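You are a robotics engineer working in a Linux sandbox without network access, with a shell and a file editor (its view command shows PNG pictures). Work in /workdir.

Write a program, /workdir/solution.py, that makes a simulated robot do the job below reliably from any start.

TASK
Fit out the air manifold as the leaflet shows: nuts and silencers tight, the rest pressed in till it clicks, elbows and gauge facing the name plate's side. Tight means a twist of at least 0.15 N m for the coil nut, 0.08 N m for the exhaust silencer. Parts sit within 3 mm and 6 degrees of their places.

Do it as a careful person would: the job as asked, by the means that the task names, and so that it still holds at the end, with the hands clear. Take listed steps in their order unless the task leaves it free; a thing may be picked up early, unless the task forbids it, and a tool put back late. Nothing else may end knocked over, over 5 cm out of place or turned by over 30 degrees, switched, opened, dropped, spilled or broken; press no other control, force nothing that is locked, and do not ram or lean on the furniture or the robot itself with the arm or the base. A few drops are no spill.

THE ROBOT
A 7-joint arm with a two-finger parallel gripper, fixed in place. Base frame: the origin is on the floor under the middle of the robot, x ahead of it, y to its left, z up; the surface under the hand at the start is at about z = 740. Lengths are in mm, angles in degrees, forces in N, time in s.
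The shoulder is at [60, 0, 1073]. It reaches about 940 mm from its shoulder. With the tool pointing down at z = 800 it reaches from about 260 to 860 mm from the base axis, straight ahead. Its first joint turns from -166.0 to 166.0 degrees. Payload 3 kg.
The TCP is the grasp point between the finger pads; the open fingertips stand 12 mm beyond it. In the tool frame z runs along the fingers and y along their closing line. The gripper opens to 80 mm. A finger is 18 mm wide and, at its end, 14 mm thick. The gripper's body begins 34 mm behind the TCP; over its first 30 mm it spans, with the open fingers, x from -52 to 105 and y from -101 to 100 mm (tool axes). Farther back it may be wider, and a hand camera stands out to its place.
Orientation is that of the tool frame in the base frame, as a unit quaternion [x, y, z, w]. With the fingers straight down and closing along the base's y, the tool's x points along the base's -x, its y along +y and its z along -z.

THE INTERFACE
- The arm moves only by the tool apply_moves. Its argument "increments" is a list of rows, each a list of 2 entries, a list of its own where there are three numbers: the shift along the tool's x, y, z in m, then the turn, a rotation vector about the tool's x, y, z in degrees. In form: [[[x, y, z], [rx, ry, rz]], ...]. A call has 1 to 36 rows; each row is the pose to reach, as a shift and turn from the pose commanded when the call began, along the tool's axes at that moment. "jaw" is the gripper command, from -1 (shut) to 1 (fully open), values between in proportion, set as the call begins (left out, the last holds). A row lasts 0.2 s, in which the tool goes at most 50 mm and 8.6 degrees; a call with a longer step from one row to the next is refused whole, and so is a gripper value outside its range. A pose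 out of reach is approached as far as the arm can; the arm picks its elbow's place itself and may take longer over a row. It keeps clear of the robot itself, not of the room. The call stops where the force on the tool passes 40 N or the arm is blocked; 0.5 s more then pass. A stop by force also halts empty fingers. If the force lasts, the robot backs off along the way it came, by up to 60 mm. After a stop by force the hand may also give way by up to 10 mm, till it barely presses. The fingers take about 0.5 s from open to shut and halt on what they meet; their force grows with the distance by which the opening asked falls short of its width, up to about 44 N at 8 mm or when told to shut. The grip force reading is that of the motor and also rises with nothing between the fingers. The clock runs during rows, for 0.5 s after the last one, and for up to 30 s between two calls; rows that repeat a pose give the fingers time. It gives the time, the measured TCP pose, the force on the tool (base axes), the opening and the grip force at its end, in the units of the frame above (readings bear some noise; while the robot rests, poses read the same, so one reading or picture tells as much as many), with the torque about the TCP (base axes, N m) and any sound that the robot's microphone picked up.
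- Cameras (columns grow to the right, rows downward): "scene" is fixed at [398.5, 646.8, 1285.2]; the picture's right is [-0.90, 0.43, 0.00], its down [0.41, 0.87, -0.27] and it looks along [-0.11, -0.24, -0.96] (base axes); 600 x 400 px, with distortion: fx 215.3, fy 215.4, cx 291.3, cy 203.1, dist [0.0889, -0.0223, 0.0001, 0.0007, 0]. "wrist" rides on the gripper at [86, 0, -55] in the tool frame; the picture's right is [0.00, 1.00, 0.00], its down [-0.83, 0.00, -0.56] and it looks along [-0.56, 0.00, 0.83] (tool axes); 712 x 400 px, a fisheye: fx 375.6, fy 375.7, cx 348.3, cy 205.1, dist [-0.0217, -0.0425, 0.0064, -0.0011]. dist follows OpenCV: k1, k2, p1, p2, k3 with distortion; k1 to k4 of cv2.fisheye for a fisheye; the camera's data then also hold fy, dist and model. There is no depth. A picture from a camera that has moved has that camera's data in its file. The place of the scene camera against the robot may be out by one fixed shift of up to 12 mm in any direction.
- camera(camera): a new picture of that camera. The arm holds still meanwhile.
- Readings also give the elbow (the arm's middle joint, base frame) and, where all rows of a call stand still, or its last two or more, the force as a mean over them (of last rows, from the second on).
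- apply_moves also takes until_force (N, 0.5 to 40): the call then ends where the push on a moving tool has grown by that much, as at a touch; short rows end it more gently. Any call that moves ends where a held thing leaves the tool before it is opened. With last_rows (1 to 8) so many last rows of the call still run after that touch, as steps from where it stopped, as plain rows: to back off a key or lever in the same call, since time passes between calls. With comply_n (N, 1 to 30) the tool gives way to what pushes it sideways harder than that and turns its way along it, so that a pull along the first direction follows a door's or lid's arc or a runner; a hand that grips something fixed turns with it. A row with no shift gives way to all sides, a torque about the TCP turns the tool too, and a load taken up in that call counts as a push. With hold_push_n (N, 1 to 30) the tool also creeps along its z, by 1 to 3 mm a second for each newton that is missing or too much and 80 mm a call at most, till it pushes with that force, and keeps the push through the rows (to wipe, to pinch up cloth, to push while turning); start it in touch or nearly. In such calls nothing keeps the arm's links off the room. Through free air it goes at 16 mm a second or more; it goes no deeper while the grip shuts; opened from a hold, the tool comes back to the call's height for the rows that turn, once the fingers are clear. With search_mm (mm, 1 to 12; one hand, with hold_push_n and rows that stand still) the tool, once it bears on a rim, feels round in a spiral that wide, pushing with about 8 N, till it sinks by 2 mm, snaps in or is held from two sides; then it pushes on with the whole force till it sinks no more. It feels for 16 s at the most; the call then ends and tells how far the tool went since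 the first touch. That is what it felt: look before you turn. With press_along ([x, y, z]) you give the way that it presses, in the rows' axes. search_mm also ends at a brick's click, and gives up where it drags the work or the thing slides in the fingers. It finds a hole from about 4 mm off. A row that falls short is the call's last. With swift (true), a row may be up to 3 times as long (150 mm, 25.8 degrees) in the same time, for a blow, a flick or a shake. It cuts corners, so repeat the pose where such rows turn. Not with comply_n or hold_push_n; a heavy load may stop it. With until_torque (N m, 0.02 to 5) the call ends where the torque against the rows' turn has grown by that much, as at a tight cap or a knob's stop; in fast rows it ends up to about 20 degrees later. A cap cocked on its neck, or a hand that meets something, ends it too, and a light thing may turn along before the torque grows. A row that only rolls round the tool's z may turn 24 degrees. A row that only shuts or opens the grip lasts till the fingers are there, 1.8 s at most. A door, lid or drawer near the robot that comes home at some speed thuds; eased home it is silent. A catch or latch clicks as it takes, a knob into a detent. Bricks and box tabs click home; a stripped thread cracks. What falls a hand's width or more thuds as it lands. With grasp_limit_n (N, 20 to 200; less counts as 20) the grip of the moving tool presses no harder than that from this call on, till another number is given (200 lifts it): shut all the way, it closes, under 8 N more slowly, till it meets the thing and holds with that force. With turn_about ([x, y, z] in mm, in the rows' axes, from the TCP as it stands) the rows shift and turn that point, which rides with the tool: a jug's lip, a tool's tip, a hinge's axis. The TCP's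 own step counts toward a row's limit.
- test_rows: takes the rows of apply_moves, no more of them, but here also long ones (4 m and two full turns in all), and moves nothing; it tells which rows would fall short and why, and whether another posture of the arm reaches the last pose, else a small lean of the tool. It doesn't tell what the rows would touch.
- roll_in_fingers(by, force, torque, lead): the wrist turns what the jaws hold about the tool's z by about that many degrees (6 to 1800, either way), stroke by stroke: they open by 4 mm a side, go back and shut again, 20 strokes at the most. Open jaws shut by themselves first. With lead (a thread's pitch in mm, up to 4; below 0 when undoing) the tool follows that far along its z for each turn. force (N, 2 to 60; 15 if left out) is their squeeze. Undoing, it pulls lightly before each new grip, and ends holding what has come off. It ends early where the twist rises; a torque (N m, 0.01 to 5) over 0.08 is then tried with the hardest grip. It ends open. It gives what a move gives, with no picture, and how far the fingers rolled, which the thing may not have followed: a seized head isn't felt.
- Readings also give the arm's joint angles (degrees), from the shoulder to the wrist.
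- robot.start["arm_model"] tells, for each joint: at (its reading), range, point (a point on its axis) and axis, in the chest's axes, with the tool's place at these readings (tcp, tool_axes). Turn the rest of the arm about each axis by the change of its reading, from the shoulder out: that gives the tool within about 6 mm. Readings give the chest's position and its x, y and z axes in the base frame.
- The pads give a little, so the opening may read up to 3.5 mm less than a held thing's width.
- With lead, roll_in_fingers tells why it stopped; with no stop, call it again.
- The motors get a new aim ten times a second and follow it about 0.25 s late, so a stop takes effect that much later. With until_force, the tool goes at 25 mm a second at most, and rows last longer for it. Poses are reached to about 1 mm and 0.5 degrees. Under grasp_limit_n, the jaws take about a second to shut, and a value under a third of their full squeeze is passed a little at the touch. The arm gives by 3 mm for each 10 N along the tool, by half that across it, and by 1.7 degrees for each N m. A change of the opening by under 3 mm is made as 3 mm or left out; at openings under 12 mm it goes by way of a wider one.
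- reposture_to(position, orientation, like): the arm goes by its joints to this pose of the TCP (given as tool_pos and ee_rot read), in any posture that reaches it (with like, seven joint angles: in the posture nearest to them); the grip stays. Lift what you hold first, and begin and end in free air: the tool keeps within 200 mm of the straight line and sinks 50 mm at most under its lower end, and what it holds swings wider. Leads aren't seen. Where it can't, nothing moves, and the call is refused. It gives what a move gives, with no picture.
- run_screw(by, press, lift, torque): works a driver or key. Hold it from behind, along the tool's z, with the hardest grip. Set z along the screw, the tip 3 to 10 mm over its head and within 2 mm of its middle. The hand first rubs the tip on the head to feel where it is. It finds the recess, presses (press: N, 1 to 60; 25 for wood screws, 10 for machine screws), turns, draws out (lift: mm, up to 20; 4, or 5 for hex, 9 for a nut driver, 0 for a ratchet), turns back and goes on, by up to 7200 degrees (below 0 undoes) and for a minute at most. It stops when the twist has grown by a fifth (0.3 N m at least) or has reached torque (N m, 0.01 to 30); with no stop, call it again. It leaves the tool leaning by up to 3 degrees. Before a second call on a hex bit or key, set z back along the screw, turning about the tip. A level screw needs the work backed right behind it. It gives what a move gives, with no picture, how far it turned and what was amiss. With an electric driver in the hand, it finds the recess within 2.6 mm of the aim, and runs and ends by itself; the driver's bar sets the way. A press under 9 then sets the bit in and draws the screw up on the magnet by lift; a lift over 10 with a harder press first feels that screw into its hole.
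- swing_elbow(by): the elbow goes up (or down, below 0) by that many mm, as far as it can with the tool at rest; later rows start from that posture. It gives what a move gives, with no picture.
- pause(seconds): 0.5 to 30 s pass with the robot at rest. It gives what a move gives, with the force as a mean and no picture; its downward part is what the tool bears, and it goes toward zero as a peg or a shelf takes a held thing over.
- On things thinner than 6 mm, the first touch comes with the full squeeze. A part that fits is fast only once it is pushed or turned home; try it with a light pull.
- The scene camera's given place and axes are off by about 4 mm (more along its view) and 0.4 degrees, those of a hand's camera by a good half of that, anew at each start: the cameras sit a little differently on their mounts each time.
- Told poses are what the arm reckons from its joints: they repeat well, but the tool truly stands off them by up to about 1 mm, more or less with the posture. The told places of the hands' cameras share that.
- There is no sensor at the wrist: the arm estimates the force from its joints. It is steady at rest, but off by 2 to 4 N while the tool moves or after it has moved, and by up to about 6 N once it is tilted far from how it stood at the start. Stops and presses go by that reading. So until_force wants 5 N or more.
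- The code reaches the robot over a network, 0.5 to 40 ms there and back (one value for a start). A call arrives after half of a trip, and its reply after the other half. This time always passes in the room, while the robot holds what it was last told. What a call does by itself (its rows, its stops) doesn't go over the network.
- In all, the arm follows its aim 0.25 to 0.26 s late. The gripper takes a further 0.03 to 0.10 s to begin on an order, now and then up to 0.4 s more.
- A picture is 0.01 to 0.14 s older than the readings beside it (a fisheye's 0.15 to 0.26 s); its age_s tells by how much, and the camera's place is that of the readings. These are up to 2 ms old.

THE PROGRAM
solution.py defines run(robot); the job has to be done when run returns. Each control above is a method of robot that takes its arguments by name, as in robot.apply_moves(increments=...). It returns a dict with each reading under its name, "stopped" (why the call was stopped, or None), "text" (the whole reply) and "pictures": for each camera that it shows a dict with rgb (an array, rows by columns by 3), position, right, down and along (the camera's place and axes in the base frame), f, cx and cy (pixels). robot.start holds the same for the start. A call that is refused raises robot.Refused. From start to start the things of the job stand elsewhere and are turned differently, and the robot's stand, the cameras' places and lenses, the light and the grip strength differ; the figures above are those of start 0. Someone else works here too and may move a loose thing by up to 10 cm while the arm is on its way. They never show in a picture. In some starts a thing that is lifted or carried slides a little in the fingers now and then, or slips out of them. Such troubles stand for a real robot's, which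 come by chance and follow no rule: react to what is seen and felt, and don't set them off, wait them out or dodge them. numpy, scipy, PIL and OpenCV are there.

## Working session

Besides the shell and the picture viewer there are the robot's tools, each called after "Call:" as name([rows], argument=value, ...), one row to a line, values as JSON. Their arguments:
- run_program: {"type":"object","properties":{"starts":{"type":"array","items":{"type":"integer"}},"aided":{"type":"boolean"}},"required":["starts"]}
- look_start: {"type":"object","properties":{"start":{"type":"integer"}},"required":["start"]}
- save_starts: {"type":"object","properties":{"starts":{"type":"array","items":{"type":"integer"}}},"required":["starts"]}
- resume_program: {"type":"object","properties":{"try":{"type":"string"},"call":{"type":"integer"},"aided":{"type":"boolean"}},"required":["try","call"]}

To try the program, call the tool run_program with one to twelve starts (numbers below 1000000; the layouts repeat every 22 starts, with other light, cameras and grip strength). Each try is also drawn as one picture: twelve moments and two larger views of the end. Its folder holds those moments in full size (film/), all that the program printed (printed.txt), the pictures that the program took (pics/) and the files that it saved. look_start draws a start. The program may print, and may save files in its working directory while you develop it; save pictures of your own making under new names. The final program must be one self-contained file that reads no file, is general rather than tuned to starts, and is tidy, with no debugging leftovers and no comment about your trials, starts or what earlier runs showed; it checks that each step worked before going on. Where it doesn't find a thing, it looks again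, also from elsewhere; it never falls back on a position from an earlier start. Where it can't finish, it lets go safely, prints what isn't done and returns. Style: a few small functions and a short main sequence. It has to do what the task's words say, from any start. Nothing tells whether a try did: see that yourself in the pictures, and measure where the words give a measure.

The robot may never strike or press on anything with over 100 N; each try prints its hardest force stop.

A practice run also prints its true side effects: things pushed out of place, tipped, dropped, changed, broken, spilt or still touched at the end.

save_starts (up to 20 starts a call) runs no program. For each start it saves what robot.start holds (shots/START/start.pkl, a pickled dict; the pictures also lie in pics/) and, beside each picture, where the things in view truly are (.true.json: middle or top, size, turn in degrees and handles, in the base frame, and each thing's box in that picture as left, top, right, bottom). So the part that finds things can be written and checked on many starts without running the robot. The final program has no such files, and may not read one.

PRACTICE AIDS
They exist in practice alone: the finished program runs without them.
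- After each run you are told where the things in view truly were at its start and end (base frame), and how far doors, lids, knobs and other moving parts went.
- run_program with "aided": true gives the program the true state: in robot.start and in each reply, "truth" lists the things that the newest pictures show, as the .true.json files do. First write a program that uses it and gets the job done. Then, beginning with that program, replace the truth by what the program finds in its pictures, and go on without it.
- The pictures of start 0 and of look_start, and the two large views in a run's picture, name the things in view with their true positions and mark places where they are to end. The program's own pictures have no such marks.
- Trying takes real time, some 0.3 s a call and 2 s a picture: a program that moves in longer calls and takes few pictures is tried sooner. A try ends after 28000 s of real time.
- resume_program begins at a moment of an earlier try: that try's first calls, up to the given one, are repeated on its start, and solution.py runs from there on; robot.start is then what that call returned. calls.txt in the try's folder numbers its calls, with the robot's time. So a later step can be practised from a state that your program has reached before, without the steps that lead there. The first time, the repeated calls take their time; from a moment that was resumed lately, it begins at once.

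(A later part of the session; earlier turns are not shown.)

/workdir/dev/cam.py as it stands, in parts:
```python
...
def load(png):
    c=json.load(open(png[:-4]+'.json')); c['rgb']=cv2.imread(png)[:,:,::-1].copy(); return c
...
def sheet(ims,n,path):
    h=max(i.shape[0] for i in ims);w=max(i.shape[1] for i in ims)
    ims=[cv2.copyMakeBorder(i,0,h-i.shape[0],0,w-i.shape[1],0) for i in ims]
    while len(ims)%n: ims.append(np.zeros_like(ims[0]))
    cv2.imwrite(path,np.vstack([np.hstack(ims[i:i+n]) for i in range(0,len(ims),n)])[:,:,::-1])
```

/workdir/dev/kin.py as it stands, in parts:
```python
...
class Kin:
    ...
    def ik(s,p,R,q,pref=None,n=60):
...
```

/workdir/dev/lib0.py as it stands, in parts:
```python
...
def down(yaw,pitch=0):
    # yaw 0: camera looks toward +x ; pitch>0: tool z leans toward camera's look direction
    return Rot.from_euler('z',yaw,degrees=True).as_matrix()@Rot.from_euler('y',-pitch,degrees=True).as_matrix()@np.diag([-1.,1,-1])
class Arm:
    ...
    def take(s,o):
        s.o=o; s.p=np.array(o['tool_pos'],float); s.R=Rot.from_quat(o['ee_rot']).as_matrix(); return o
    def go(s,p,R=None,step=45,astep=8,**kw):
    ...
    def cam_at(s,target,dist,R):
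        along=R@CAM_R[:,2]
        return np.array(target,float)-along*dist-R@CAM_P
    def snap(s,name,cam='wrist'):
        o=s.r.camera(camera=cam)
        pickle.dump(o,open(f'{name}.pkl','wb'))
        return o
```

View /tmp/a.png

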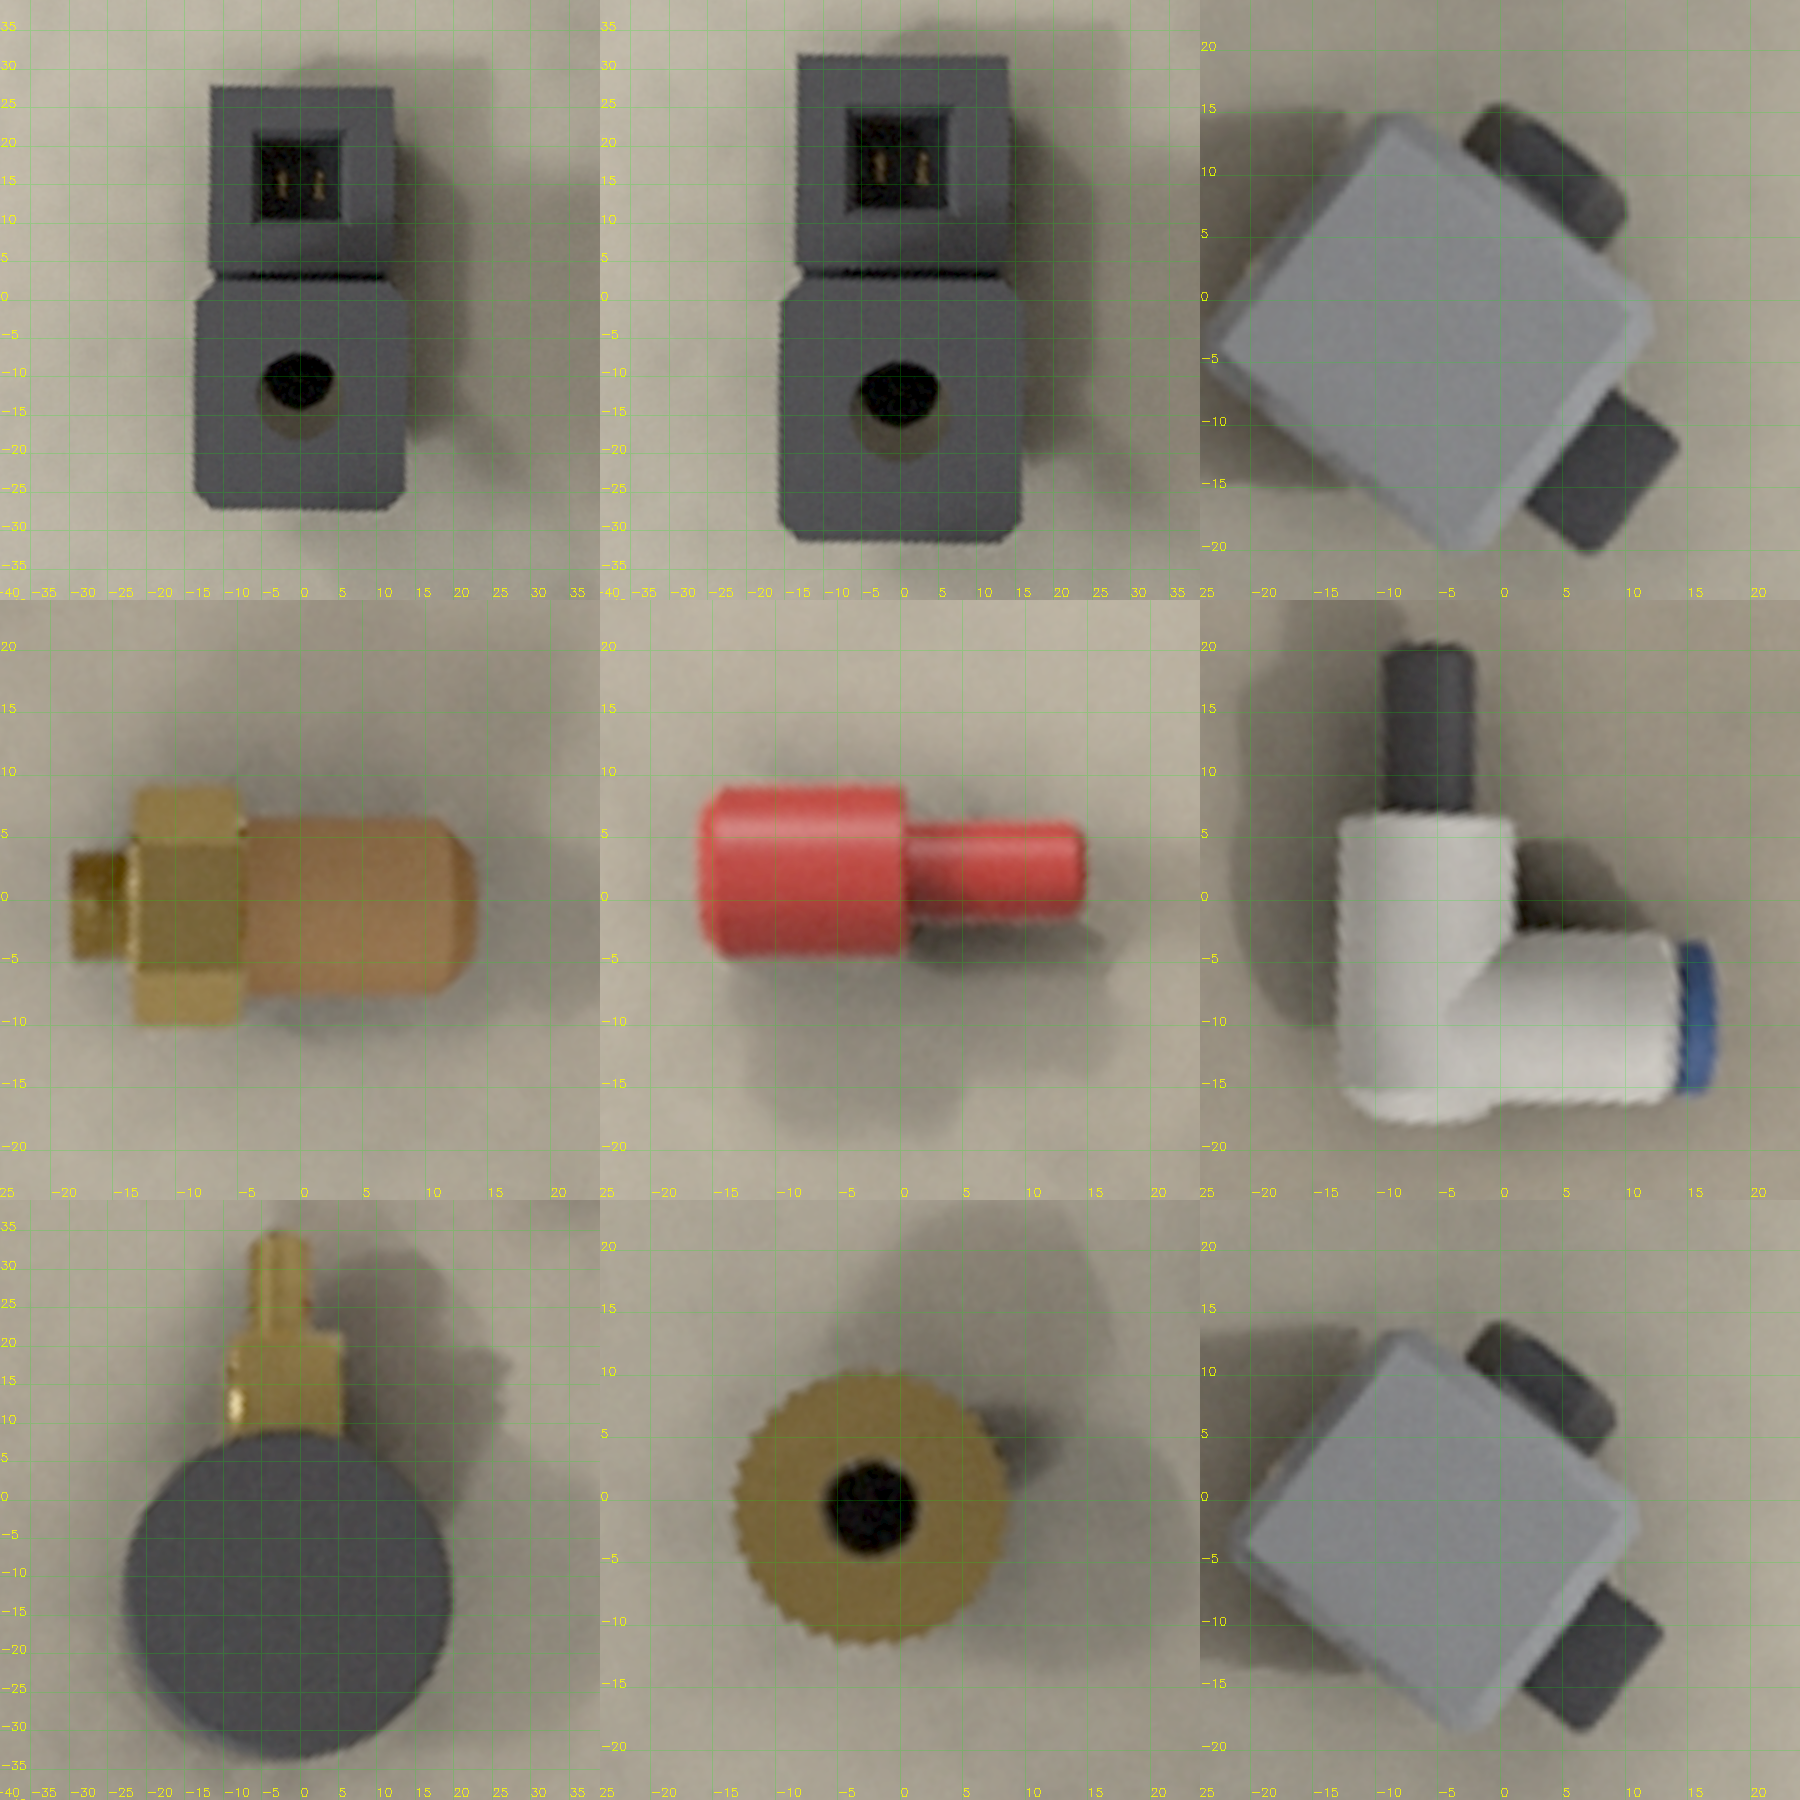

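```bash
cd /workdir/dev; python3 -c "
from cam import *
from scipy.spatial.transform import Rotation as Rot
import glob
np.set_printoptions(precision=4,suppress=True)
ps=[];Rs=[]
for i in range(22):
    s=pickle.load(open(f'../shots/{i}/start.pkl','rb')); c=s['pictures']['wrist']
    R=np.array(s['arm_model']['tool_axes']).T; p=np.array(s['tool_pos'])
    ps.append((c['position']-p)@R); Rs.append(R.T@axes(c))
    if i<6: print(c['f'],c['fy'],c['cx'],c['cy'],c['dist'])
print(np.mean(ps,0),np.std(ps,0),np.mean(Rs,0),np.std(Rs,0))
seen=set()
for i in range(22):
    for cam in ('scene','wrist'):
        for t in json.load(open(f'../shots/{i}/pics/000_{cam}.true.json'))['things']:
            k=(t['name'],tuple(t['size']),t['tilt'],tuple(t['foot_top_z']))
            if k not in seen: seen.add(k); print(i,k,t['centre'],[a for a in t if a not in('name','size','tilt','foot_top_z','centre','yaw','box')])
"; mkdir -p src; cat > src/a_geometry.py <<'E'
"""Fits out the air manifold in the leaflet's order.

Lengths are in mm, angles in degrees; a pose is a 4 x 4 matrix in the base frame.
"""
import cv2
import numpy as np
from scipy.spatial import ConvexHull
from scipy.spatial.transform import Rotation

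# ---------------------------------------------------------------- poses

X, Y, Z = np.eye(3)
norm = np.linalg.norm
inv = np.linalg.inv


def pose(place=(0, 0, 0), axes=np.eye(3)):
    T = np.eye(4)
    T[:3, :3], T[:3, 3] = axes, place
    return T


def shift(x=0.0, y=0.0, z=0.0):
    return pose((x, y, z))


def turn(axis, angle=1.0):
    return pose(axes=cv2.Rodrigues(np.radians(np.multiply(axis, float(angle))))[0])


def carry(T, points):
    return np.asarray(points, float) @ T[:3, :3].T + T[:3, 3]


def nudged(T, twist):
    """T shifted by twist[:3] and turned about its own origin by twist[3:]."""
    return pose(T[:3, 3] + twist[:3], (turn(twist[3:]) @ T)[:3, :3])


def twist_between(A, B):
    rotation = Rotation.from_matrix(B[:3, :3] @ A[:3, :3].T)
    return np.r_[B[:3, 3] - A[:3, 3], rotation.as_rotvec(degrees=True)]


def heading(v):
    return np.degrees(np.arctan2(v[1], v[0]))


def unit(v):
    return v / np.maximum(norm(v, axis=-1, keepdims=True), 1e-9)


def angle_between(a, b):
    return np.degrees(np.arccos(np.clip(unit(a) @ unit(b), -1, 1)))


def wrapped(angle):
    return (angle + 180) % 360 - 180


E
cat > src/b_shapes.py <<'E'
# ---------------------------------------------------------------- shapes

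class Solid:
    """A convex piece of one colour, with points spread along its edges."""

    def __init__(self, colour, corners, T=np.eye(4), step=1.0):
        self.colour, self.corners = colour, carry(T, corners)
        hull = ConvexHull(self.corners)
        self.planes = np.unique(hull.equations.round(4), axis=0)
        samples = []
        for i, (facet, others) in enumerate(zip(hull.simplices, hull.neighbors)):
            for k, j in enumerate(others):
                n1, n2 = hull.equations[i, :3], hull.equations[j, :3]
                if i < j and n1 @ n2 < 0.999:
                    a, b = self.corners[np.delete(facet, k)]
                    count = max(1, round(norm(b - a) / step))
                    samples += [(a + (b - a) * (s + 0.5) / count, unit(b - a), n1, n2) for s in range(count)]
        self.edges = np.array(samples)

    def depth(self, eye, rays):
        """How far each ray runs till it meets the solid."""
        slope = rays @ self.planes[:, :3].T
        t = -(self.planes[:, :3] @ eye + self.planes[:, 3]) / np.where(slope == 0, 1e-12, slope)
        enter, leave = np.where(slope < 0, t, 0).max(1), np.where(slope >= 0, t, np.inf).min(1)
        return np.where(enter < leave, enter, np.inf)

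    def distance(self, points):
        return (points @ self.planes[:, :3].T + self.planes[:, 3]).max(1)


def rod(colour, *rings, sides=20, at=np.eye(4)):
    """A round or many-sided bar along z; each ring is (z, width)."""
    a = np.arange(sides) * 2 * np.pi / sides
    return Solid(colour, [(w / 2 * np.cos(t), w / 2 * np.sin(t), z) for z, w in rings for t in a], at)


def box(colour, xs, ys, zs, bevel=(0, 0, 0), step=1.0):
    corners = np.array([(x, y, z) for x in xs for y in ys for z in zs], float)
    inward = np.sign(corners.mean(0) - corners) * bevel
    return Solid(colour, np.vstack([corners + inward * (1 - np.eye(3)[k]) for k in range(3) if bevel[k]]
                                   or [corners]), step=step)


def hole(width, x, y, z):
    return rod("hole", (z - 0.1, width), (z + 0.05, width), at=shift(x, y))


E
cat > src/c_view.py <<'E'
# ---------------------------------------------------------------- pictures

MOUNT = pose((86.5, 0, -55.1), np.array([[0, 1, 0], [-0.8262, 0, -0.5633], [-0.5633, 0, 0.8262]]).T)


class View:
    """One picture of the hand's camera; `fix` is how the camera truly sits on its mount."""

    def __init__(self, picture, fix=np.eye(4)):
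        axes = np.array([picture["right"], picture["down"], picture["along"]], float).T
        self.told = pose(picture["position"], Rotation.from_matrix(axes).as_matrix())
        self.tool = self.told @ inv(MOUNT)
        self.camera = self.told @ fix
        self.focal = np.array([picture["f"], picture["fy"]])
        self.centre = np.array([picture["cx"], picture["cy"]])
        self.dist = np.r_[picture["dist"][::-1], 1.0]
        self.rgb = cv2.GaussianBlur(picture["rgb"].astype(np.float32), (0, 0), 0.6)

    @property
    def eye(self):
        return self.camera[:3, 3]

    def project(self, points):
        q = (points - self.eye) @ self.camera[:3, :3]
        r = np.maximum(np.hypot(q[..., 0], q[..., 1]), 1e-9)
        theta = np.minimum(np.arctan2(r, q[..., 2]), 1.4)
        return self.centre + self.focal * q[..., :2] * (theta * np.polyval(self.dist, theta ** 2) / r)[..., None]

    def rays(self, pixels):
        xy = (np.asarray(pixels, float) - self.centre) / self.focal
        theta = r = norm(xy, axis=-1, keepdims=True)
        for _ in range(8):
            theta = np.minimum(r / np.polyval(self.dist, theta ** 2), 1.4)
        return np.concatenate([unit(xy) * np.sin(theta), np.cos(theta)], -1) @ self.camera[:3, :3].T

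    def on_plane(self, pixels, z):
        rays = self.rays(pixels)
        return self.eye + rays * (z - self.eye[2]) / np.minimum(rays[..., 2:], -1e-3)


def sample(image, pixels):
    return cv2.remap(image, pixels.astype(np.float32), None, cv2.INTER_LINEAR, borderMode=cv2.BORDER_REPLICATE)


def outline(solids, eye):
    """Points and tangents of the edges that show from `eye`, in the solids' own frame."""
    edges = np.vstack([s.edges for s in solids])
    point, tangent, n1, n2 = edges.transpose(1, 0, 2)
    front1, front2 = ((eye - point) * n1).sum(1) > 0, ((eye - point) * n2).sum(1) > 0
    shown = (front1 != front2) | (front1 & ((n1 * n2).sum(1) < 0.55))
    point, tangent = point[shown], tangent[shown]
    depth = np.min([s.depth(eye, unit(point - eye)) for s in solids], axis=0)
    free = depth > norm(point - eye, axis=1) - 0.5
    return point[free], tangent[free]


def find_edges(view, points, tangents, reach):
    """Looks across each expected edge: its pixel, its normal, how far off it is seen, and how clearly."""
    pixels = view.project(points)
    normals = unit(view.project(points + 0.2 * tangents) - pixels) @ np.array([[0, 1], [-1, 0]])
    steps = np.arange(-reach - 1, reach + 1.01, 0.5)
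    profile = sample(view.rgb, pixels[:, None] + steps[:, None] * normals[:, None])
    change = (profile[:, 2:] - profile[:, :-2]) / np.sqrt(profile[:, 1:-1].mean(2, keepdims=True) + 10)
    grey = change.mean(2, keepdims=True)
    strength = np.sqrt(grey[..., 0] ** 2 + 4 * ((change - grey) ** 2).sum(2))
    peak = (strength[:, 1:-1] >= strength[:, 2:]) & (strength[:, 1:-1] > strength[:, :-2])
    merit = peak * np.sqrt(strength[:, 1:-1]) * np.exp(-0.5 * (steps[2:-2] / reach) ** 2)
    k, rows = merit.argmax(1) + 1, np.arange(len(points))
    before, best, after = strength[rows, k - 1], strength[rows, k], strength[rows, k + 1]
    offsets = steps[k + 1] + np.clip(0.25 * (after - before) / (2 * best - before - after + 1e-6), -0.5, 0.5)
    return pixels, normals, offsets, np.clip(best - 0.3, 0, 1) * (merit.max(1) > 0)


E
cat > t_dims.py <<'E'
import pickle,sys
for f in ('a_geometry','b_shapes','c_view'): exec(open(f'src/{f}.py').read())
from cam import sheet
np.set_printoptions(precision=2,suppress=True,linewidth=150)
def fit(views,build,x0,sig,reaches=(8,5,3,2,2,1.5)):
    """build(x)->(solids,T,fix); generic numeric fit with shape params"""
    x=np.array(x0,float)
    for reach in reaches:
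        S,T,fix=build(x); obs=[]
        for v in views:
            v.camera=v.told@fix
            P,t=outline(S,carry(inv(T),v.eye))
            px,n,off,w=find_edges(v,carry(T,P),t@T[:3,:3].T,reach)
            w=w*(px[:,1]<395)*(px[:,1]>5)*(px[:,0]>40)*(px[:,0]<670)*~((px[:,1]>285)&(abs(px[:,0]-348)>115))
            obs.append((P,px,n,off,w))
        cor=np.vstack([s.corners for s in S])
        J=[]
        # shape motion: each sample follows its edge's two corners (nearest pair)
        E0=np.vstack([s.edges[:,0] for s in S])
        from scipy.spatial import cKDTree
        own=np.concatenate([[i]*len(s.edges) for i,s in enumerate(S)]); tree=cKDTree(E0)
        idx=[tree.query(o[0])[1] for o in obs]
        for k in range(len(x)):
            d=np.zeros(len(x)); d[k]=0.02; S2,T2,fix2=build(x+d); D=[]
            for s,s2 in zip(S,S2):
                dc=s2.corners-s.corners
                if abs(dc).max()<1e-9: D.append(np.zeros((len(s.edges),3))); continue
                rel=s.corners[None]-s.edges[:,0][:,None]; al=(rel*s.edges[:,1][:,None]).sum(2); on=norm(rel-al[...,None]*s.edges[:,1][:,None],axis=2)<1e-4
                wt=on/(abs(al)+1e-6); D.append(wt@dc/wt.sum(1,keepdims=True))
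            D=np.vstack(D); col=[]
            for v,(P,px,n,off,w),ii in zip(views,obs,idx):
                v.camera=v.told@fix2; col.append(((v.project(carry(T2,P+D[ii]))-px)*n).sum(1)/0.02)
            J.append(np.concatenate(col))
        J=np.array(J).T; r=np.concatenate([o[3] for o in obs]); w0=np.concatenate([o[4] for o in obs]); dx=np.zeros(len(x))
        for it in range(6):
            w=w0/(1+((r-J@dx)/(reach/4))**2)**2
            dx=np.linalg.solve(J.T@(J*w[:,None])+np.diag(1/np.array(sig,float)**2),J.T@(w*r)+(np.array(x0)-x)/np.array(sig,float)**2)
        x+=dx
    S,T,fix=build(x)
    for v in views: v.camera=v.told@fix
    print('rms',np.sqrt((w*(r-J@dx)**2).sum()/w.sum()).round(2),'inl',(w.sum()/len(w)).round(2))
    return x
def draw(v,S,T,size=300,half=None):
    P,t=outline(S,carry(inv(T),v.eye)); px=v.project(carry(T,P)); c=(px.max(0)+px.min(0))/2; h=half or (px.max(0)-px.min(0)).max()/2+12; s=size/2/h
    im=cv2.warpAffine((255*(v.rgb/255)**.6).astype(np.uint8),np.array([[s,0,size/2-s*c[0]],[0,s,size/2-s*c[1]]]),(size,size),flags=cv2.INTER_CUBIC)
    for p in (px-c)*s+size/2: cv2.circle(im,(int(round(p[0])),int(round(p[1]))),0,(0,255,0),-1)
    return im
if __name__=='__main__':
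    V=[View(pickle.load(open(f'../runs/004_start2/l{k}.pkl','rb'))['pictures']['wrist']) for k in range(10,16)]
    def block(x):
        a,py,gx,gy,sx,s1,s2,ro,ri,rs,ty,th,tw,sw,sh=x[10:]
        S=[]
        for px,qy in [(a*(i-2.5),py) for i in range(6)]+[(gx,gy)]:
            S+=[rod('brass',(0,ro),(.1,ro),at=shift(px,qy)),hole(ri,px,qy,.1)]
        S+=[hole(rs,sx,s1,0),hole(rs,sx,s2,0)]
        for i in (-1,0,1): S+=[rod('steel',(0,sw),(sh,sw),at=shift(2*a*i,ty)),rod('steel',(sh,tw),(th,tw),at=shift(2*a*i,ty))]
        return S,shift(*x[:3])@turn(Z,x[3]),nudged(np.eye(4),x[4:10])
    x=fit(V,block,[564,120,772,-90.4]+[0]*6+[32,-27,-117,0,116,21,-25,15,9.5,11,13.5,43,8,10,32],[5,5,5,5,2,2,2,.3,.3,.3]+[.001,.001]+[3]*13)
    print(x)
    S,T,f=block(x); sheet([draw(v,S,T,900)[250:650] for v in V],2,'/tmp/a.png')
E
python3 t_dims.py
```

```text
375.6 375.7 348.3 205.1 [-0.0217 -0.0425  0.0064 -0.0011]
375.6 375.7 348.3 205.1 [-0.0217 -0.0425  0.0064 -0.0011]
375.6 375.7 348.3 205.1 [-0.0217 -0.0425  0.0064 -0.0011]
375.6 375.7 348.3 205.1 [-0.0217 -0.0425  0.0064 -0.0011]
375.6 375.7 348.3 205.1 [-0.0217 -0.0425  0.0064 -0.0011]
375.6 375.7 348.3 205.1 [-0.0217 -0.0425  0.0064 -0.0011]
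[ 86.6596  -0.229  -55.435 ] [0.1598 0.1876 0.1426] [[-0.0001 -0.8269 -0.5624]
 [ 1.     -0.0001 -0.0002]
 [ 0.0001 -0.5624  0.8269]] [[0.0009 0.0005 0.0007]
 [0.     0.001  0.0007]
 [0.0008 0.0007 0.0005]]
0 ('manifold block', (300.0, 100.0, 75.0), 0, (740.0, 815.0)) [475.0, 332.0, 777.0] []
0 ('solenoid coil', (28.0, 60.0, 32.0), 0, (740.0, 772.0)) [819.0, -17.0, 756.0] []
0 ('coil nut', (23.0, 23.0, 12.0), 0, (740.0, 752.0)) [740.0, 363.0, 746.0] []
0 ('coil plug', (26.0, 31.0, 35.0), 90, (740.0, 766.0)) [885.0, 271.0, 753.0] []
0 ('elbow fitting', (14.0, 30.0, 38.0), 90, (740.0, 754.0)) [290.0, 440.0, 747.0] []
0 ('blanking cap', (14.0, 14.0, 30.0), 90, (740.0, 754.0)) [340.0, 722.0, 747.0] []
14 ('blanking cap', (14.0, 14.0, 30.0), 90, (738.0, 756.0)) [222.0, 744.0, 747.0] []
16 ('blanking cap', (14.0, 14.0, 30.0), 90, (737.0, 757.0)) [376.0, 392.0, 747.0] []
19 ('elbow fitting', (14.0, 30.0, 38.0), 4, (738.0, 779.0)) [155.0, 469.0, 759.0] []
rms 0.23 inl 0.27
[ 566.29  118.85  774.73  -90.41    0.3     3.22    0.49   -0.12   -0.28   -0.13   32.    -27.   -116.64   -1.21  116.97   22.02  -24.07   15.01
    8.87   10.32   13.     40.32    8.34    9.98   29.34]
```

View /tmp/a.png

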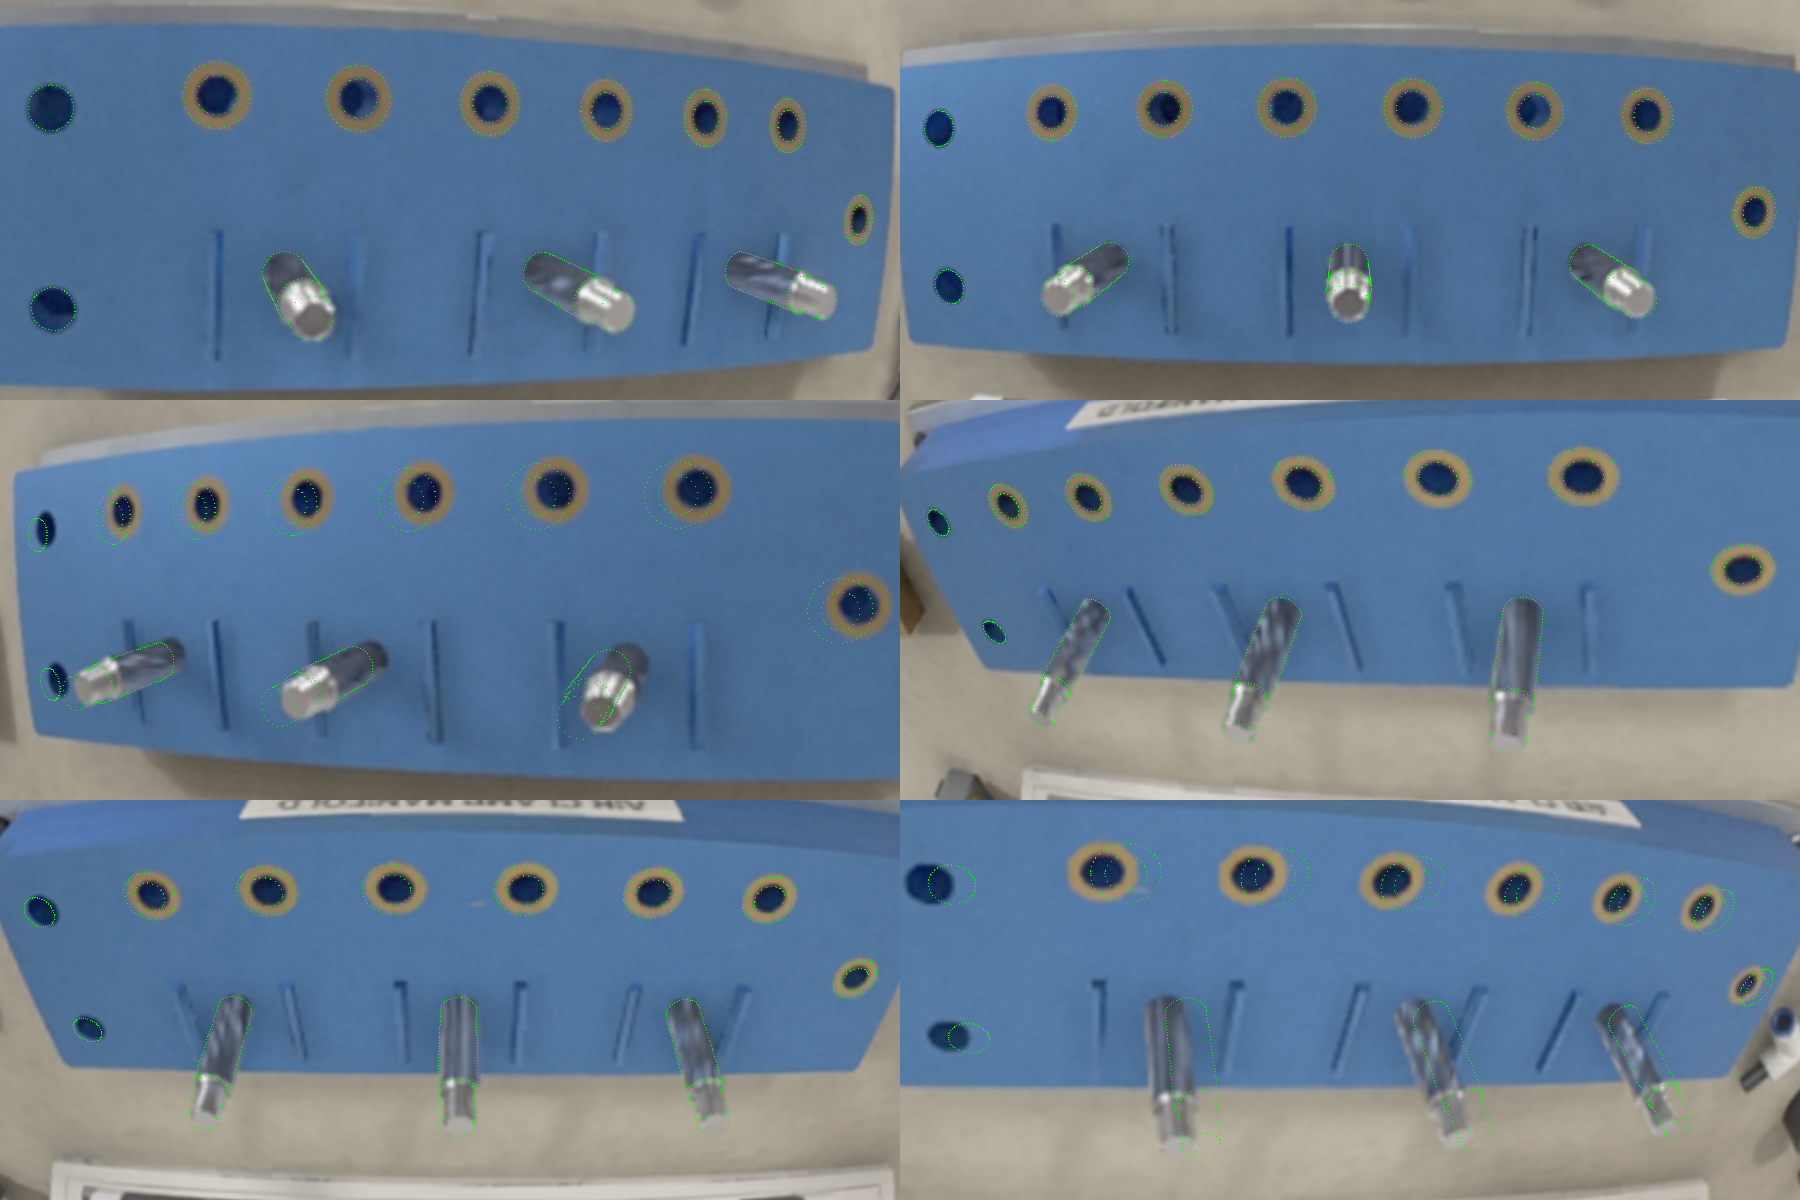

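```bash
cd /workdir; cat dev/lib0.py dev/kin.py > solution.py; cat >> solution.py <<'E'
np.set_printoptions(precision=2,suppress=True,linewidth=150)
def run(robot):
    a=Arm(robot); K=Kin(robot.start)
    def rp(p,R,seed):
        q,e=K.ik(np.array(p,float),R,seed,np.zeros(7)); t=a.o['t']
        try: o=a.take(robot.reposture_to(position=list(map(float,p)),orientation=Rot.from_matrix(R).as_quat().tolist(),like=q.tolist()))
        except robot.Refused as ex: print('REF',ex); return
        print('rp',p,round(e,1),q,'->',a.p-p,np.array(o['joint angles'])-q,round(o['t']-t,1),o['stopped'])
    p0=np.array([420,-200,850.]); R0=down(0)
    rp(p0,R0,[0,0,0,120,0,50,0])
    def show(tag,cmd):
        print(tag,a.o['t'],a.p-cmd,Rot.from_matrix(a.R@R0.T).as_rotvec(degrees=True),a.o['force'],a.o['ft_torque'])
    def mv(d,n=1,still=0,**kw):
        d=R0.T@np.array(d,float)/1000
        rows=[[(d*k/n).tolist(),[0,0,0]] for k in list(range(1,n+1))+[n]*still]
        a.take(robot.apply_moves(increments=rows,**kw))
    cmd=p0.copy(); show('rp',cmd)
    a.take(robot.pause(seconds=0.5)); show('pause',cmd)
    for d,n,st in [((0,0,0),1,0),((0,90,0),2,0),((0,0,0),1,0),((0,-90,0),2,2),((0,0,0),1,0),((50,0,0),2,2),((.3,0,0),1,0),((.3,0,0),1,0),((.3,0,0),1,0),((-.3,0,0),1,0),((-.3,0,0),1,0),((-.3,0,0),1,0),((-.3,0,0),1,0),((0,1,0),1,0),((0,-1,0),1,0),((0,0,-1),1,0),((0,0,-30),6,0),((0,0,-30),6,2),((0,0,30),6,2),((0,0,0),1,0)]:
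        mv(d,n,st); cmd+=d; show(f'{d}{n},{st}',cmd)
    mv((0,0,-50),10,until_force=6); show('touch',cmd); print(a.o['text'],a.p)
    for i in range(2): mv((0,0,0)); show('zero',cmd)
    mv((0,0,5)); show('up5',cmd)
    mv((0,0,60),3)
    rp([420,-200,850],down(90),[0,0,0,120,0,50,-90])
    rp([420,-200,850],down(90,-50),[0,0,0,120,0,50,-90])
    rp([420,-200,850],down(90,40),[0,0,0,120,0,50,-90])
    rp([300,500,900],down(60,0),[60,0,0,120,0,50,0])
    rp([300,520,900],down(60,0),[60,0,0,120,0,50,0])
    rp([500,100,900],down(0,0),[0,0,0,120,0,50,0])
    k=0
    for yaw,pitch,y in [(0,-25,30),(0,-25,120),(0,-25,210),(0,10,210),(0,10,120),(0,10,30),(90,-10,90),(180,-15,120),(90,0,200),(-90,-10,150),(-90,0,40)]:
        R=down(yaw,pitch); p=a.cam_at([565,y,780],190,R); a.go([p[0],p[1],900],R); a.go(p,R); robot.pause(seconds=0.5); a.snap(f'b{k}'); k+=1
    T=dict(rack=(515,425,760,250),rack2=(588,-188,760,200),coil=(419,-296,756,135),plug=(348,-138,753,125),nut=(477,201,746,125),sil=(391,386,748,125),cap=(406,303,747,125),elbow=(331,451,747,125),gauge=(666,402,750,140))
    for name,t in T.items():
        az=np.degrees(np.arctan2(t[1],t[0])); a.go([a.p[0],a.p[1],920]); rp([t[0],t[1],920],down(az),[az,0,0,120,0,50,0])
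        for k,(yaw,pitch) in enumerate([(0,-28),(-100,0),(0,10),(90,0),(170,-5)]):
            R=down(az+yaw,pitch); p=a.cam_at(t[:3],t[3],R); z=max(p[2],860)
            a.go([a.p[0],a.p[1],z]); a.go([p[0],p[1],z],R); a.go(p,R); robot.pause(seconds=0.5); a.snap(f'{name}{k}')
E
```

```text
(no output)
```

Call:
run_program(starts=[2], aided=true)

```text
start 2: the program ran to its end; ended at 391 s after 320 calls; force stops 1, the hardest at 99 N; side effects: none; picture: runs/007_start2/film.png
truly, at the start (base frame, mm): manifold block middle [565.0, 120.0, 777.0], turned -90.0 degrees; solenoid coil middle [320.0, 65.0, 756.0], turned -126.0 degrees; solenoid coil middle [360.0, -35.0, 756.0], turned -135.0 degrees; solenoid coil middle [419.0, -296.0, 756.0], turned 28.0 degrees; coil nut middle [477.0, 201.0, 746.0], turned 42.0 degrees; coil plug middle [743.0, -155.0, 753.0], turned -57.0 degrees; elbow fitting middle [331.0, 451.0, 747.0], turned -144.0 degrees; blanking cap middle [717.0, 446.0, 747.0], turned 129.0 degrees; coil nut middle [478.0, 141.0, 746.0], turned 112.0 degrees; coil plug middle [400.0, 85.0, 753.0], turned 44.0 degrees; elbow fitting middle [623.0, 316.0, 747.0], turned -129.0 degrees; blanking cap middle [286.0, 261.0, 747.0], turned -65.0 degrees; coil nut middle [662.0, -372.0, 746.0], turned -178.0 degrees; coil plug middle [348.0, -138.0, 753.0], turned -117.0 degrees; elbow fitting middle [690.0, 525.0, 747.0], turned 53.0 degrees; blanking cap middle [406.0, 303.0, 747.0], turned 68.0 degrees
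truly, at the end (base frame, mm): manifold block middle [565.0, 120.0, 777.0], turned -90.0 degrees; solenoid coil middle [320.0, 65.0, 756.0], turned -126.0 degrees; solenoid coil middle [426.0, -99.0, 756.0], turned -134.0 degrees; solenoid coil middle [419.0, -296.0, 756.0], turned 28.0 degrees; coil nut middle [477.0, 201.0, 746.0], turned 42.0 degrees; elbow fitting middle [331.0, 451.0, 747.0], turned -144.0 degrees; blanking cap middle [717.0, 446.0, 747.0], turned 129.0 degrees; coil nut middle [478.0, 141.0, 746.0], turned 112.0 degrees; coil plug middle [400.0, 85.0, 753.0], turned 44.0 degrees; elbow fitting middle [623.0, 316.0, 747.0], turned -129.0 degrees; blanking cap middle [286.0, 261.0, 747.0], turned -65.0 degrees; coil nut middle [662.0, -372.0, 746.0], turned -178.0 degrees; coil plug middle [348.0, -138.0, 753.0], turned -117.0 degrees; elbow fitting middle [690.0, 525.0, 747.0], turned 53.0 degrees; blanking cap middle [406.0, 303.0, 747.0], turned 68.0 degrees; pressure gauge middle [666.0, 402.0, 750.0], turned -13.0 degrees
0.   146.65   0.    32.28  12.82] -> [ 0.4 -0.4  0.4] [ 6.58  0.04 -6.6  -0.15  0.3   0.32 -0.32] 2.4 None
go [565.   60.8 900. ] -> [564.  144.6 886.2] angerr 8.86 None 87.9 [-1.2, -1.3, 1.2] [-66.3, 98.5, 93.7, 127.3, -90.3, 90.4, -208.5]
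go [565.   60.8 882.1] -> [563.9 133.6 885.5] angerr 7.48 None 88.6 [-0.3, -0.9, 0.1] [-67.3, 98.8, 94.0, 127.8, -91.1, 92.0, -208.6]
rp [515, 425, 920] 0.0 [ 43.06  23.     0.   110.53   0.    46.45   3.53] -> [ 0.3  0.  -0.3] [-0.06  0.1  -0.   -0.03 -0.2   0.05  0.37] 6.2 None
rp [588, -188, 920] 0.0 [-19.59  13.93  -0.   124.57   0.    41.49  -1.86] -> [-0.2 -0.2  0.4] [ 2.99 -0.03 -3.1  -0.07  1.2   0.11 -0.74] 4.3 None
rp [419, -296, 920] 0.0 [-39.49   0.32  -0.   143.57   0.    36.09  -4.25] -> [0.  0.6 0.1] [-5.11 -0.12  5.1   0.23 -0.2  -0.19 -0.05] 4.5 None
rp [348, -138, 920] 0.0 [-25.58 -24.49  -0.   169.62   0.    34.86  -3.95] -> [ 0.4 -0.2  0.1] [-0.82  0.09  0.9  -0.12  0.6   0.24 -0.25] 4.7 None
go [ 354.6 -140.6  803.4] -> [ 355.1 -140.7  830.2] angerr 0.4 None 208.3 [0.0, 0.4, -0.3] [12.4, -1.2, -42.0, 173.9, -12.0, -2.8, 4.3]
go [ 331.1 -127.6  799.8] -> [ 330.7 -128.2  818.9] angerr 0.32 None 221.8 [-0.5, -0.9, 0.7] [35.0, -2.2, -71.1, 173.8, -36.4, 2.8, -148.1]
rp [477, 201, 920] 0.0 [ 25.75  -0.01   0.   144.     0.    36.     2.9 ] -> [0.  0.3 0.2] [ 5.85  0.01 -5.8  -0.   -0.4   0.1   0.2 ] 4.2 None
go [510.7 215.2 781.3] -> [510.  214.9 788.7] angerr 0.66 stopped in row 2: the force on the tool passed its limit at 99 N (the readings are from after the stop); the commanded pose is now the measured one 231.7 [-0.8, -1.3, -0.7] [24.1, 33.5, 1.1, 113.8, 0.2, 61.2, 2.3]
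rp [391, 386, 920] 0.0 [ 49.4    6.56   0.   135.2    0.    38.22   4.77] -> [ 0.4  0.1 -0.1] [-7.1   0.04  7.   -0.1  -1.2  -0.02  0.83] 4.7 None
rp [406, 303, 920] 0.0 [ 41.22  -0.45   0.   144.56   0.    35.88   4.49] -> [ 0.1  0.2 -0.2] [-31.82  -0.05  31.8    0.04   0.5   -0.18  -0.29] 4.6 None
rp [331, 451, 920] 0.0 [ 59.01   9.08   0.   131.66   0.    39.25   5.28] -> [ 0.6  0.3 -0.1] [-3.91  0.12  3.8  -0.16 -0.7   0.05  0.22] 4.9 None
rp [666, 402, 920] 0.0 [33.57 40.82  0.   80.83  0.   58.34  2.46] -> [ 0.9  0.  -0.7] [-0.57  0.28  0.7  -0.33 -0.5   0.16  0.34] 4.4 None
go [695.9 420.1 860. ] -> [682.6 411.3 860.2] angerr 11.88 None 365.1 [-0.2, 1.9, 0.1] [33.0, 72.9, 1.0, 29.7, -0.4, 93.5, 2.4]
go [695.9 420.1 800.2] -> [680.9 411.2 859.3] angerr 11.66 None 366.0 [0.3, -1.1, -1.2] [33.0, 71.4, 1.1, 32.7, -0.4, 92.2, 2.4]
```

```bash
cd /workdir; head -60 runs/007_start2/printed.txt | cut -c1-220; ls runs/007_start2/pics | tail -5; cat runs/007_start2/pics/*_wrist.true.json 2>/dev/null | head -c 300; python3 - <<'E'
import pickle,glob
seen={}
for f in glob.glob('runs/007_start2/*.pkl'):
    for t in pickle.load(open(f,'rb'))['truth']:
        if t['name'] not in ('coil nut','solenoid coil','coil plug','elbow fitting','blanking cap','manifold block'): seen[(t['name'],tuple(t['centre']))]=t
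for t in seen.values(): print(t)
E
```

```text
rp [ 420. -200.  850.] 0.0 [-29.03   3.97  -0.01 154.16   0.    21.86 -29.04] -> [-0.2  0.2 -0.3] [ 4.83  0.03 -4.59  0.04  0.8   0.14 -0.56] 2.0 None
rp 2.0 [-0.2  0.2 -0.3] [0.   0.11 0.  ] [-0.4, 0.8, 1.1] [-0.03, -0.18, -0.01]
pause 3.0 [-0.2  0.4 -0.1] [0.   0.11 0.11] [-0.4, 0.9, 1.1] [-0.03, -0.17, -0.01]
(0, 0, 0)1,0 3.8 [-0.2  0.4 -0.1] [0.   0.11 0.11] [-0.4, 0.8, 1.2] [-0.01, -0.18, -0.01]
(0, 90, 0)2,0 4.7 [-0.5  0.5  0.4] [-0.23  0.    0.  ] [-0.4, -1.2, -0.5] [0.26, -0.1, -0.04]
(0, 0, 0)1,0 5.4 [-0.4  0.   0.3] [0.   0.11 0.11] [-0.2, -1.3, -0.7] [0.24, -0.04, -0.04]
(0, -90, 0)2,2 6.7 [-0.4 -0.2  0. ] [0.   0.11 0.11] [0.1, 0.1, 0.5] [0.01, -0.04, -0.07]
(0, 0, 0)1,0 7.4 [-0.3  0.   0.1] [0.   0.11 0.11] [0.1, 0.1, 0.7] [0.01, -0.04, -0.06]
(50, 0, 0)2,2 8.7 [0.2 0.1 0.2] [0.   0.11 0.11] [0.3, 0.5, 0.3] [-0.06, -0.07, -0.12]
(0.3, 0, 0)1,0 9.4 [-0.3  0.1  0.2] [0.   0.11 0.11] [0.2, 0.4, 0.5] [-0.06, -0.08, -0.12]
(0.3, 0, 0)1,0 10.2 [-0.6  0.1  0.2] [0.   0.11 0.11] [0.2, 0.4, 0.4] [-0.06, -0.07, -0.12]
(0.3, 0, 0)1,0 10.9 [-0.  -0.4  0.3] [0.   0.11 0.11] [0.1, 0.3, 0.7] [-0.05, -0.04, -0.08]
(-0.3, 0, 0)1,0 11.6 [ 0.2 -0.4  0.3] [0.   0.11 0.11] [-0.1, 0.4, 0.7] [-0.06, -0.06, -0.08]
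(-0.3, 0, 0)1,0 12.3 [-0.1  0.2  0.3] [0.   0.11 0.11] [0.6, -0.1, 0.5] [-0.07, -0.06, -0.07]
(-0.3, 0, 0)1,0 13.0 [0.1 0.2 0.3] [0.   0.11 0.11] [0.6, 0.0, 0.4] [-0.08, -0.06, -0.07]
(-0.3, 0, 0)1,0 13.7 [0.4 0.2 0.3] [0.   0.11 0.11] [0.5, 0.0, 0.5] [-0.08, -0.06, -0.06]
(0, 1, 0)1,0 14.5 [-0.2 -0.2  0.1] [0.   0.11 0.11] [0.9, 0.1, 0.5] [-0.08, -0.04, -0.03]
(0, -1, 0)1,0 15.2 [0.6 0.2 0.5] [0.   0.11 0.11] [-0.1, -1.0, 0.0] [-0.01, -0.11, 0.0]
(0, 0, -1)1,0 15.9 [0.6 0.  0.2] [0.   0.11 0.11] [0.2, -1.1, 0.4] [0.15, -0.08, -0.01]
(0, 0, -30)6,0 17.6 [-0.1  0.1  0.1] [0.   0.11 0.11] [0.5, 0.5, -0.2] [-0.02, -0.06, -0.11]
(0, 0, -30)6,2 19.7 [0.4 0.1 0.1] [0.   0.11 0.11] [0.9, 0.9, 0.6] [-0.06, 0.04, -0.04]
(0, 0, 30)6,2 21.8 [ 0.2  0.3 -0.6] [0.   0.11 0.11] [-0.6, 0.6, 0.3] [-0.12, -0.15, -0.08]
(0, 0, 0)1,0 22.6 [ 0.2  0.3 -0.6] [0.   0.11 0.11] [-0.7, 0.6, 0.3] [-0.12, -0.15, -0.09]
touch 25.1 [  0.2   0.  -50.7] [0.   0.11 0.11] [0.5, -0.1, 0.6] [0.04, -0.01, -0.02]
t: 25.1
tool_pos: [469.9, -200.0, 768.3]
ee_rot: [-0.001, 1.0, 0.0, -0.001]
force: [0.5, -0.1, 0.6]
ft_torque: [0.04, -0.01, -0.02]
finger_gap: 80.1
finger_force: 0.1
joint angles: [-26.2, 23.3, 0.1, 143.6, -0.5, 13.3, -25.7]
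elbow: [240.0, -88.1, 1331.0]
joints allow a turn about the tool's z of: [190.0, -230.0]
chest position: [0.0, -0.1, 1073.1]
chest axes: [[1.0, 0.0, 0.0], [0.0, 1.0, 0.0], [0.0, 0.0, 1.0]] [ 469.9 -200.   768.3]
zero 25.8 [  0.3  -0.1 -50.3] [0.   0.11 0.11] [0.4, -0.2, 0.6] [0.04, -0.02, -0.02]
zero 26.5 [  0.4  -0.1 -50.3] [0.   0.11 0.11] [0.4, -0.1, 0.6] [0.03, -0.01, -0.03]
up5 27.2 [  0.4   0.1 -45.2] [-0.11  0.    0.11] [-0.6, -0.5, 0.2] [0.08, -0.13, -0.13]
rp [420, -200, 850] 0.0 [ -29.02    3.97   -0.01  154.16    0.     21.86 -119.03] -> [ 0.  -0.2 -0.3] [-4.48  0.03  4.31  0.04 -0.3  -0.26  0.23] 2.9 None
rp [420, -200, 850] 0.0 [-14.41   7.62  -1.58 152.24 -88.11  47.26 -26.69] -> [-0.1  0.   0.2] [-1.39 -0.12  1.28  0.06 -0.19 -0.06 -0.11] 2.9 None
rp [420, -200, 850] 0.0 [ -42.61   15.45    2.53  135.59   33.21   61.67 -154.66] -> [-0.1  0.  -0.1] [-0.89  0.15  0.77 -0.09 -0.31  0.13  0.26] 3.7 None
rp [300, 500, 900] 0.0 [ 64.37  15.31   0.   126.18   0.    38.5    4.37] -> [-0.2  0.2 -0.3] [-1.37  0.09  1.4  -0.08 -0.3   0.2   0.33] 4.5 None
rp [300, 520, 900] 0.0 [ 65.23  17.81   0.   122.3    0.    39.88   5.23] -> [-0.2 -0.3 -0.3] [-1.73  0.09  1.8  -0.2  -0.5   0.32  0.37] 0.8 None
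rp [500, 100, 900] 0.0 [ 12.82   1.06   0.   146.65   0.    32.28  12.82] -> [ 0.4 -0.4  0.4] [ 6.58  0.04 -6.6  -0.15  0.3   0.32 -0.32] 2.4 None
go [565.   60.8 900. ] -> [564.  144.6 886.2] angerr 8.86 None 87.9 [-1.2, -1.3, 1.2] [-66.3, 98.5, 93.7, 127.3, -90.3, 90.4, -208.5]
go [565.   60.8 882.1] -> [563.9 133.6 885.5] angerr 7.48 None 88.6 [-0.3, -0.9, 0.1] [-67.3, 98.8, 94.0, 127.8, -91.1, 92.0, -208.6]
rp [515, 425, 920] 0.0 [ 43.06  23.     0.   110.53   0.    46.45   3.53] -> [ 0.3  0.  -0.3] [-0.06  0.1  -0.   -0.03 -0.2   0.05  0.37] 6.2 None
rp [588, -188, 920] 0.0 [-19.59  13.93  -0.   124.57   0.    41.49  -1.86] -> [-0.2 -0.2  0.4] [ 2.99 -0.03 -3.1  -0.07  1.2   0.11 -0.74] 4.3 None
rp [419, -296, 920] 0.0 [-39.49   0.32  -0.   143.57   0.    36.09  -4.25] -> [0.  0.6 0.1] [-5.11 -0.12  5.1   0.23 -0.2  -0.19 -0.05] 4.5 None
rp [348, -138, 920] 0.0 [-25.58 -24.49  -0.   169.62   0.    34.86  -3.95] -> [ 0.4 -0.2  0.1] [-0.82  0.09  0.9  -0.12  0.6   0.24 -0.25] 4.7 None
go [ 354.6 -140.6  803.4] -> [ 355.1 -140.7  830.2] angerr 0.4 None 208.3 [0.0, 0.4, -0.3] [12.4, -1.2, -42.0, 173.9, -12.0, -2.8, 4.3]
go [ 331.1 -127.6  799.8] -> [ 330.7 -128.2  818.9] angerr 0.32 None 221.8 [-0.5, -0.9, 0.7] [35.0, -2.2, -71.1, 173.8, -36.4, 2.8, -148.1]
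rp [477, 201, 920] 0.0 [ 25.75  -0.01   0.   144.     0.    36.     2.9 ] -> [0.  0.3 0.2] [ 5.85  0.01 -5.8  -0.   -0.4   0.1   0.2 ] 4.2 None
go [510.7 215.2 781.3] -> [510.  214.9 788.7] angerr 0.66 stopped in row 2: the force on the tool passed its limit at 99 N (the readings are from after the stop); the commanded pose is now the measured one 231.7 [-0.8, -
rp [391, 386, 920] 0.0 [ 49.4    6.56   0.   135.2    0.    38.22   4.77] -> [ 0.4  0.1 -0.1] [-7.1   0.04  7.   -0.1  -1.2  -0.02  0.83] 4.7 None
rp [406, 303, 920] 0.0 [ 41.22  -0.45   0.   144.56   0.    35.88   4.49] -> [ 0.1  0.2 -0.2] [-31.82  -0.05  31.8    0.04   0.5   -0.18  -0.29] 4.6 None
rp [331, 451, 920] 0.0 [ 59.01   9.08   0.   131.66   0.    39.25   5.28] -> [ 0.6  0.3 -0.1] [-3.91  0.12  3.8  -0.16 -0.7   0.05  0.22] 4.9 None
rp [666, 402, 920] 0.0 [33.57 40.82  0.   80.83  0.   58.34  2.46] -> [ 0.9  0.  -0.7] [-0.57  0.28  0.7  -0.33 -0.5   0.16  0.34] 4.4 None
go [695.9 420.1 860. ] -> [682.6 411.3 860.2] angerr 11.88 None 365.1 [-0.2, 1.9, 0.1] [33.0, 72.9, 1.0, 29.7, -0.4, 93.5, 2.4]
349_wrist.png
354_wrist.json
354_wrist.png
360_wrist.json
360_wrist.png
```

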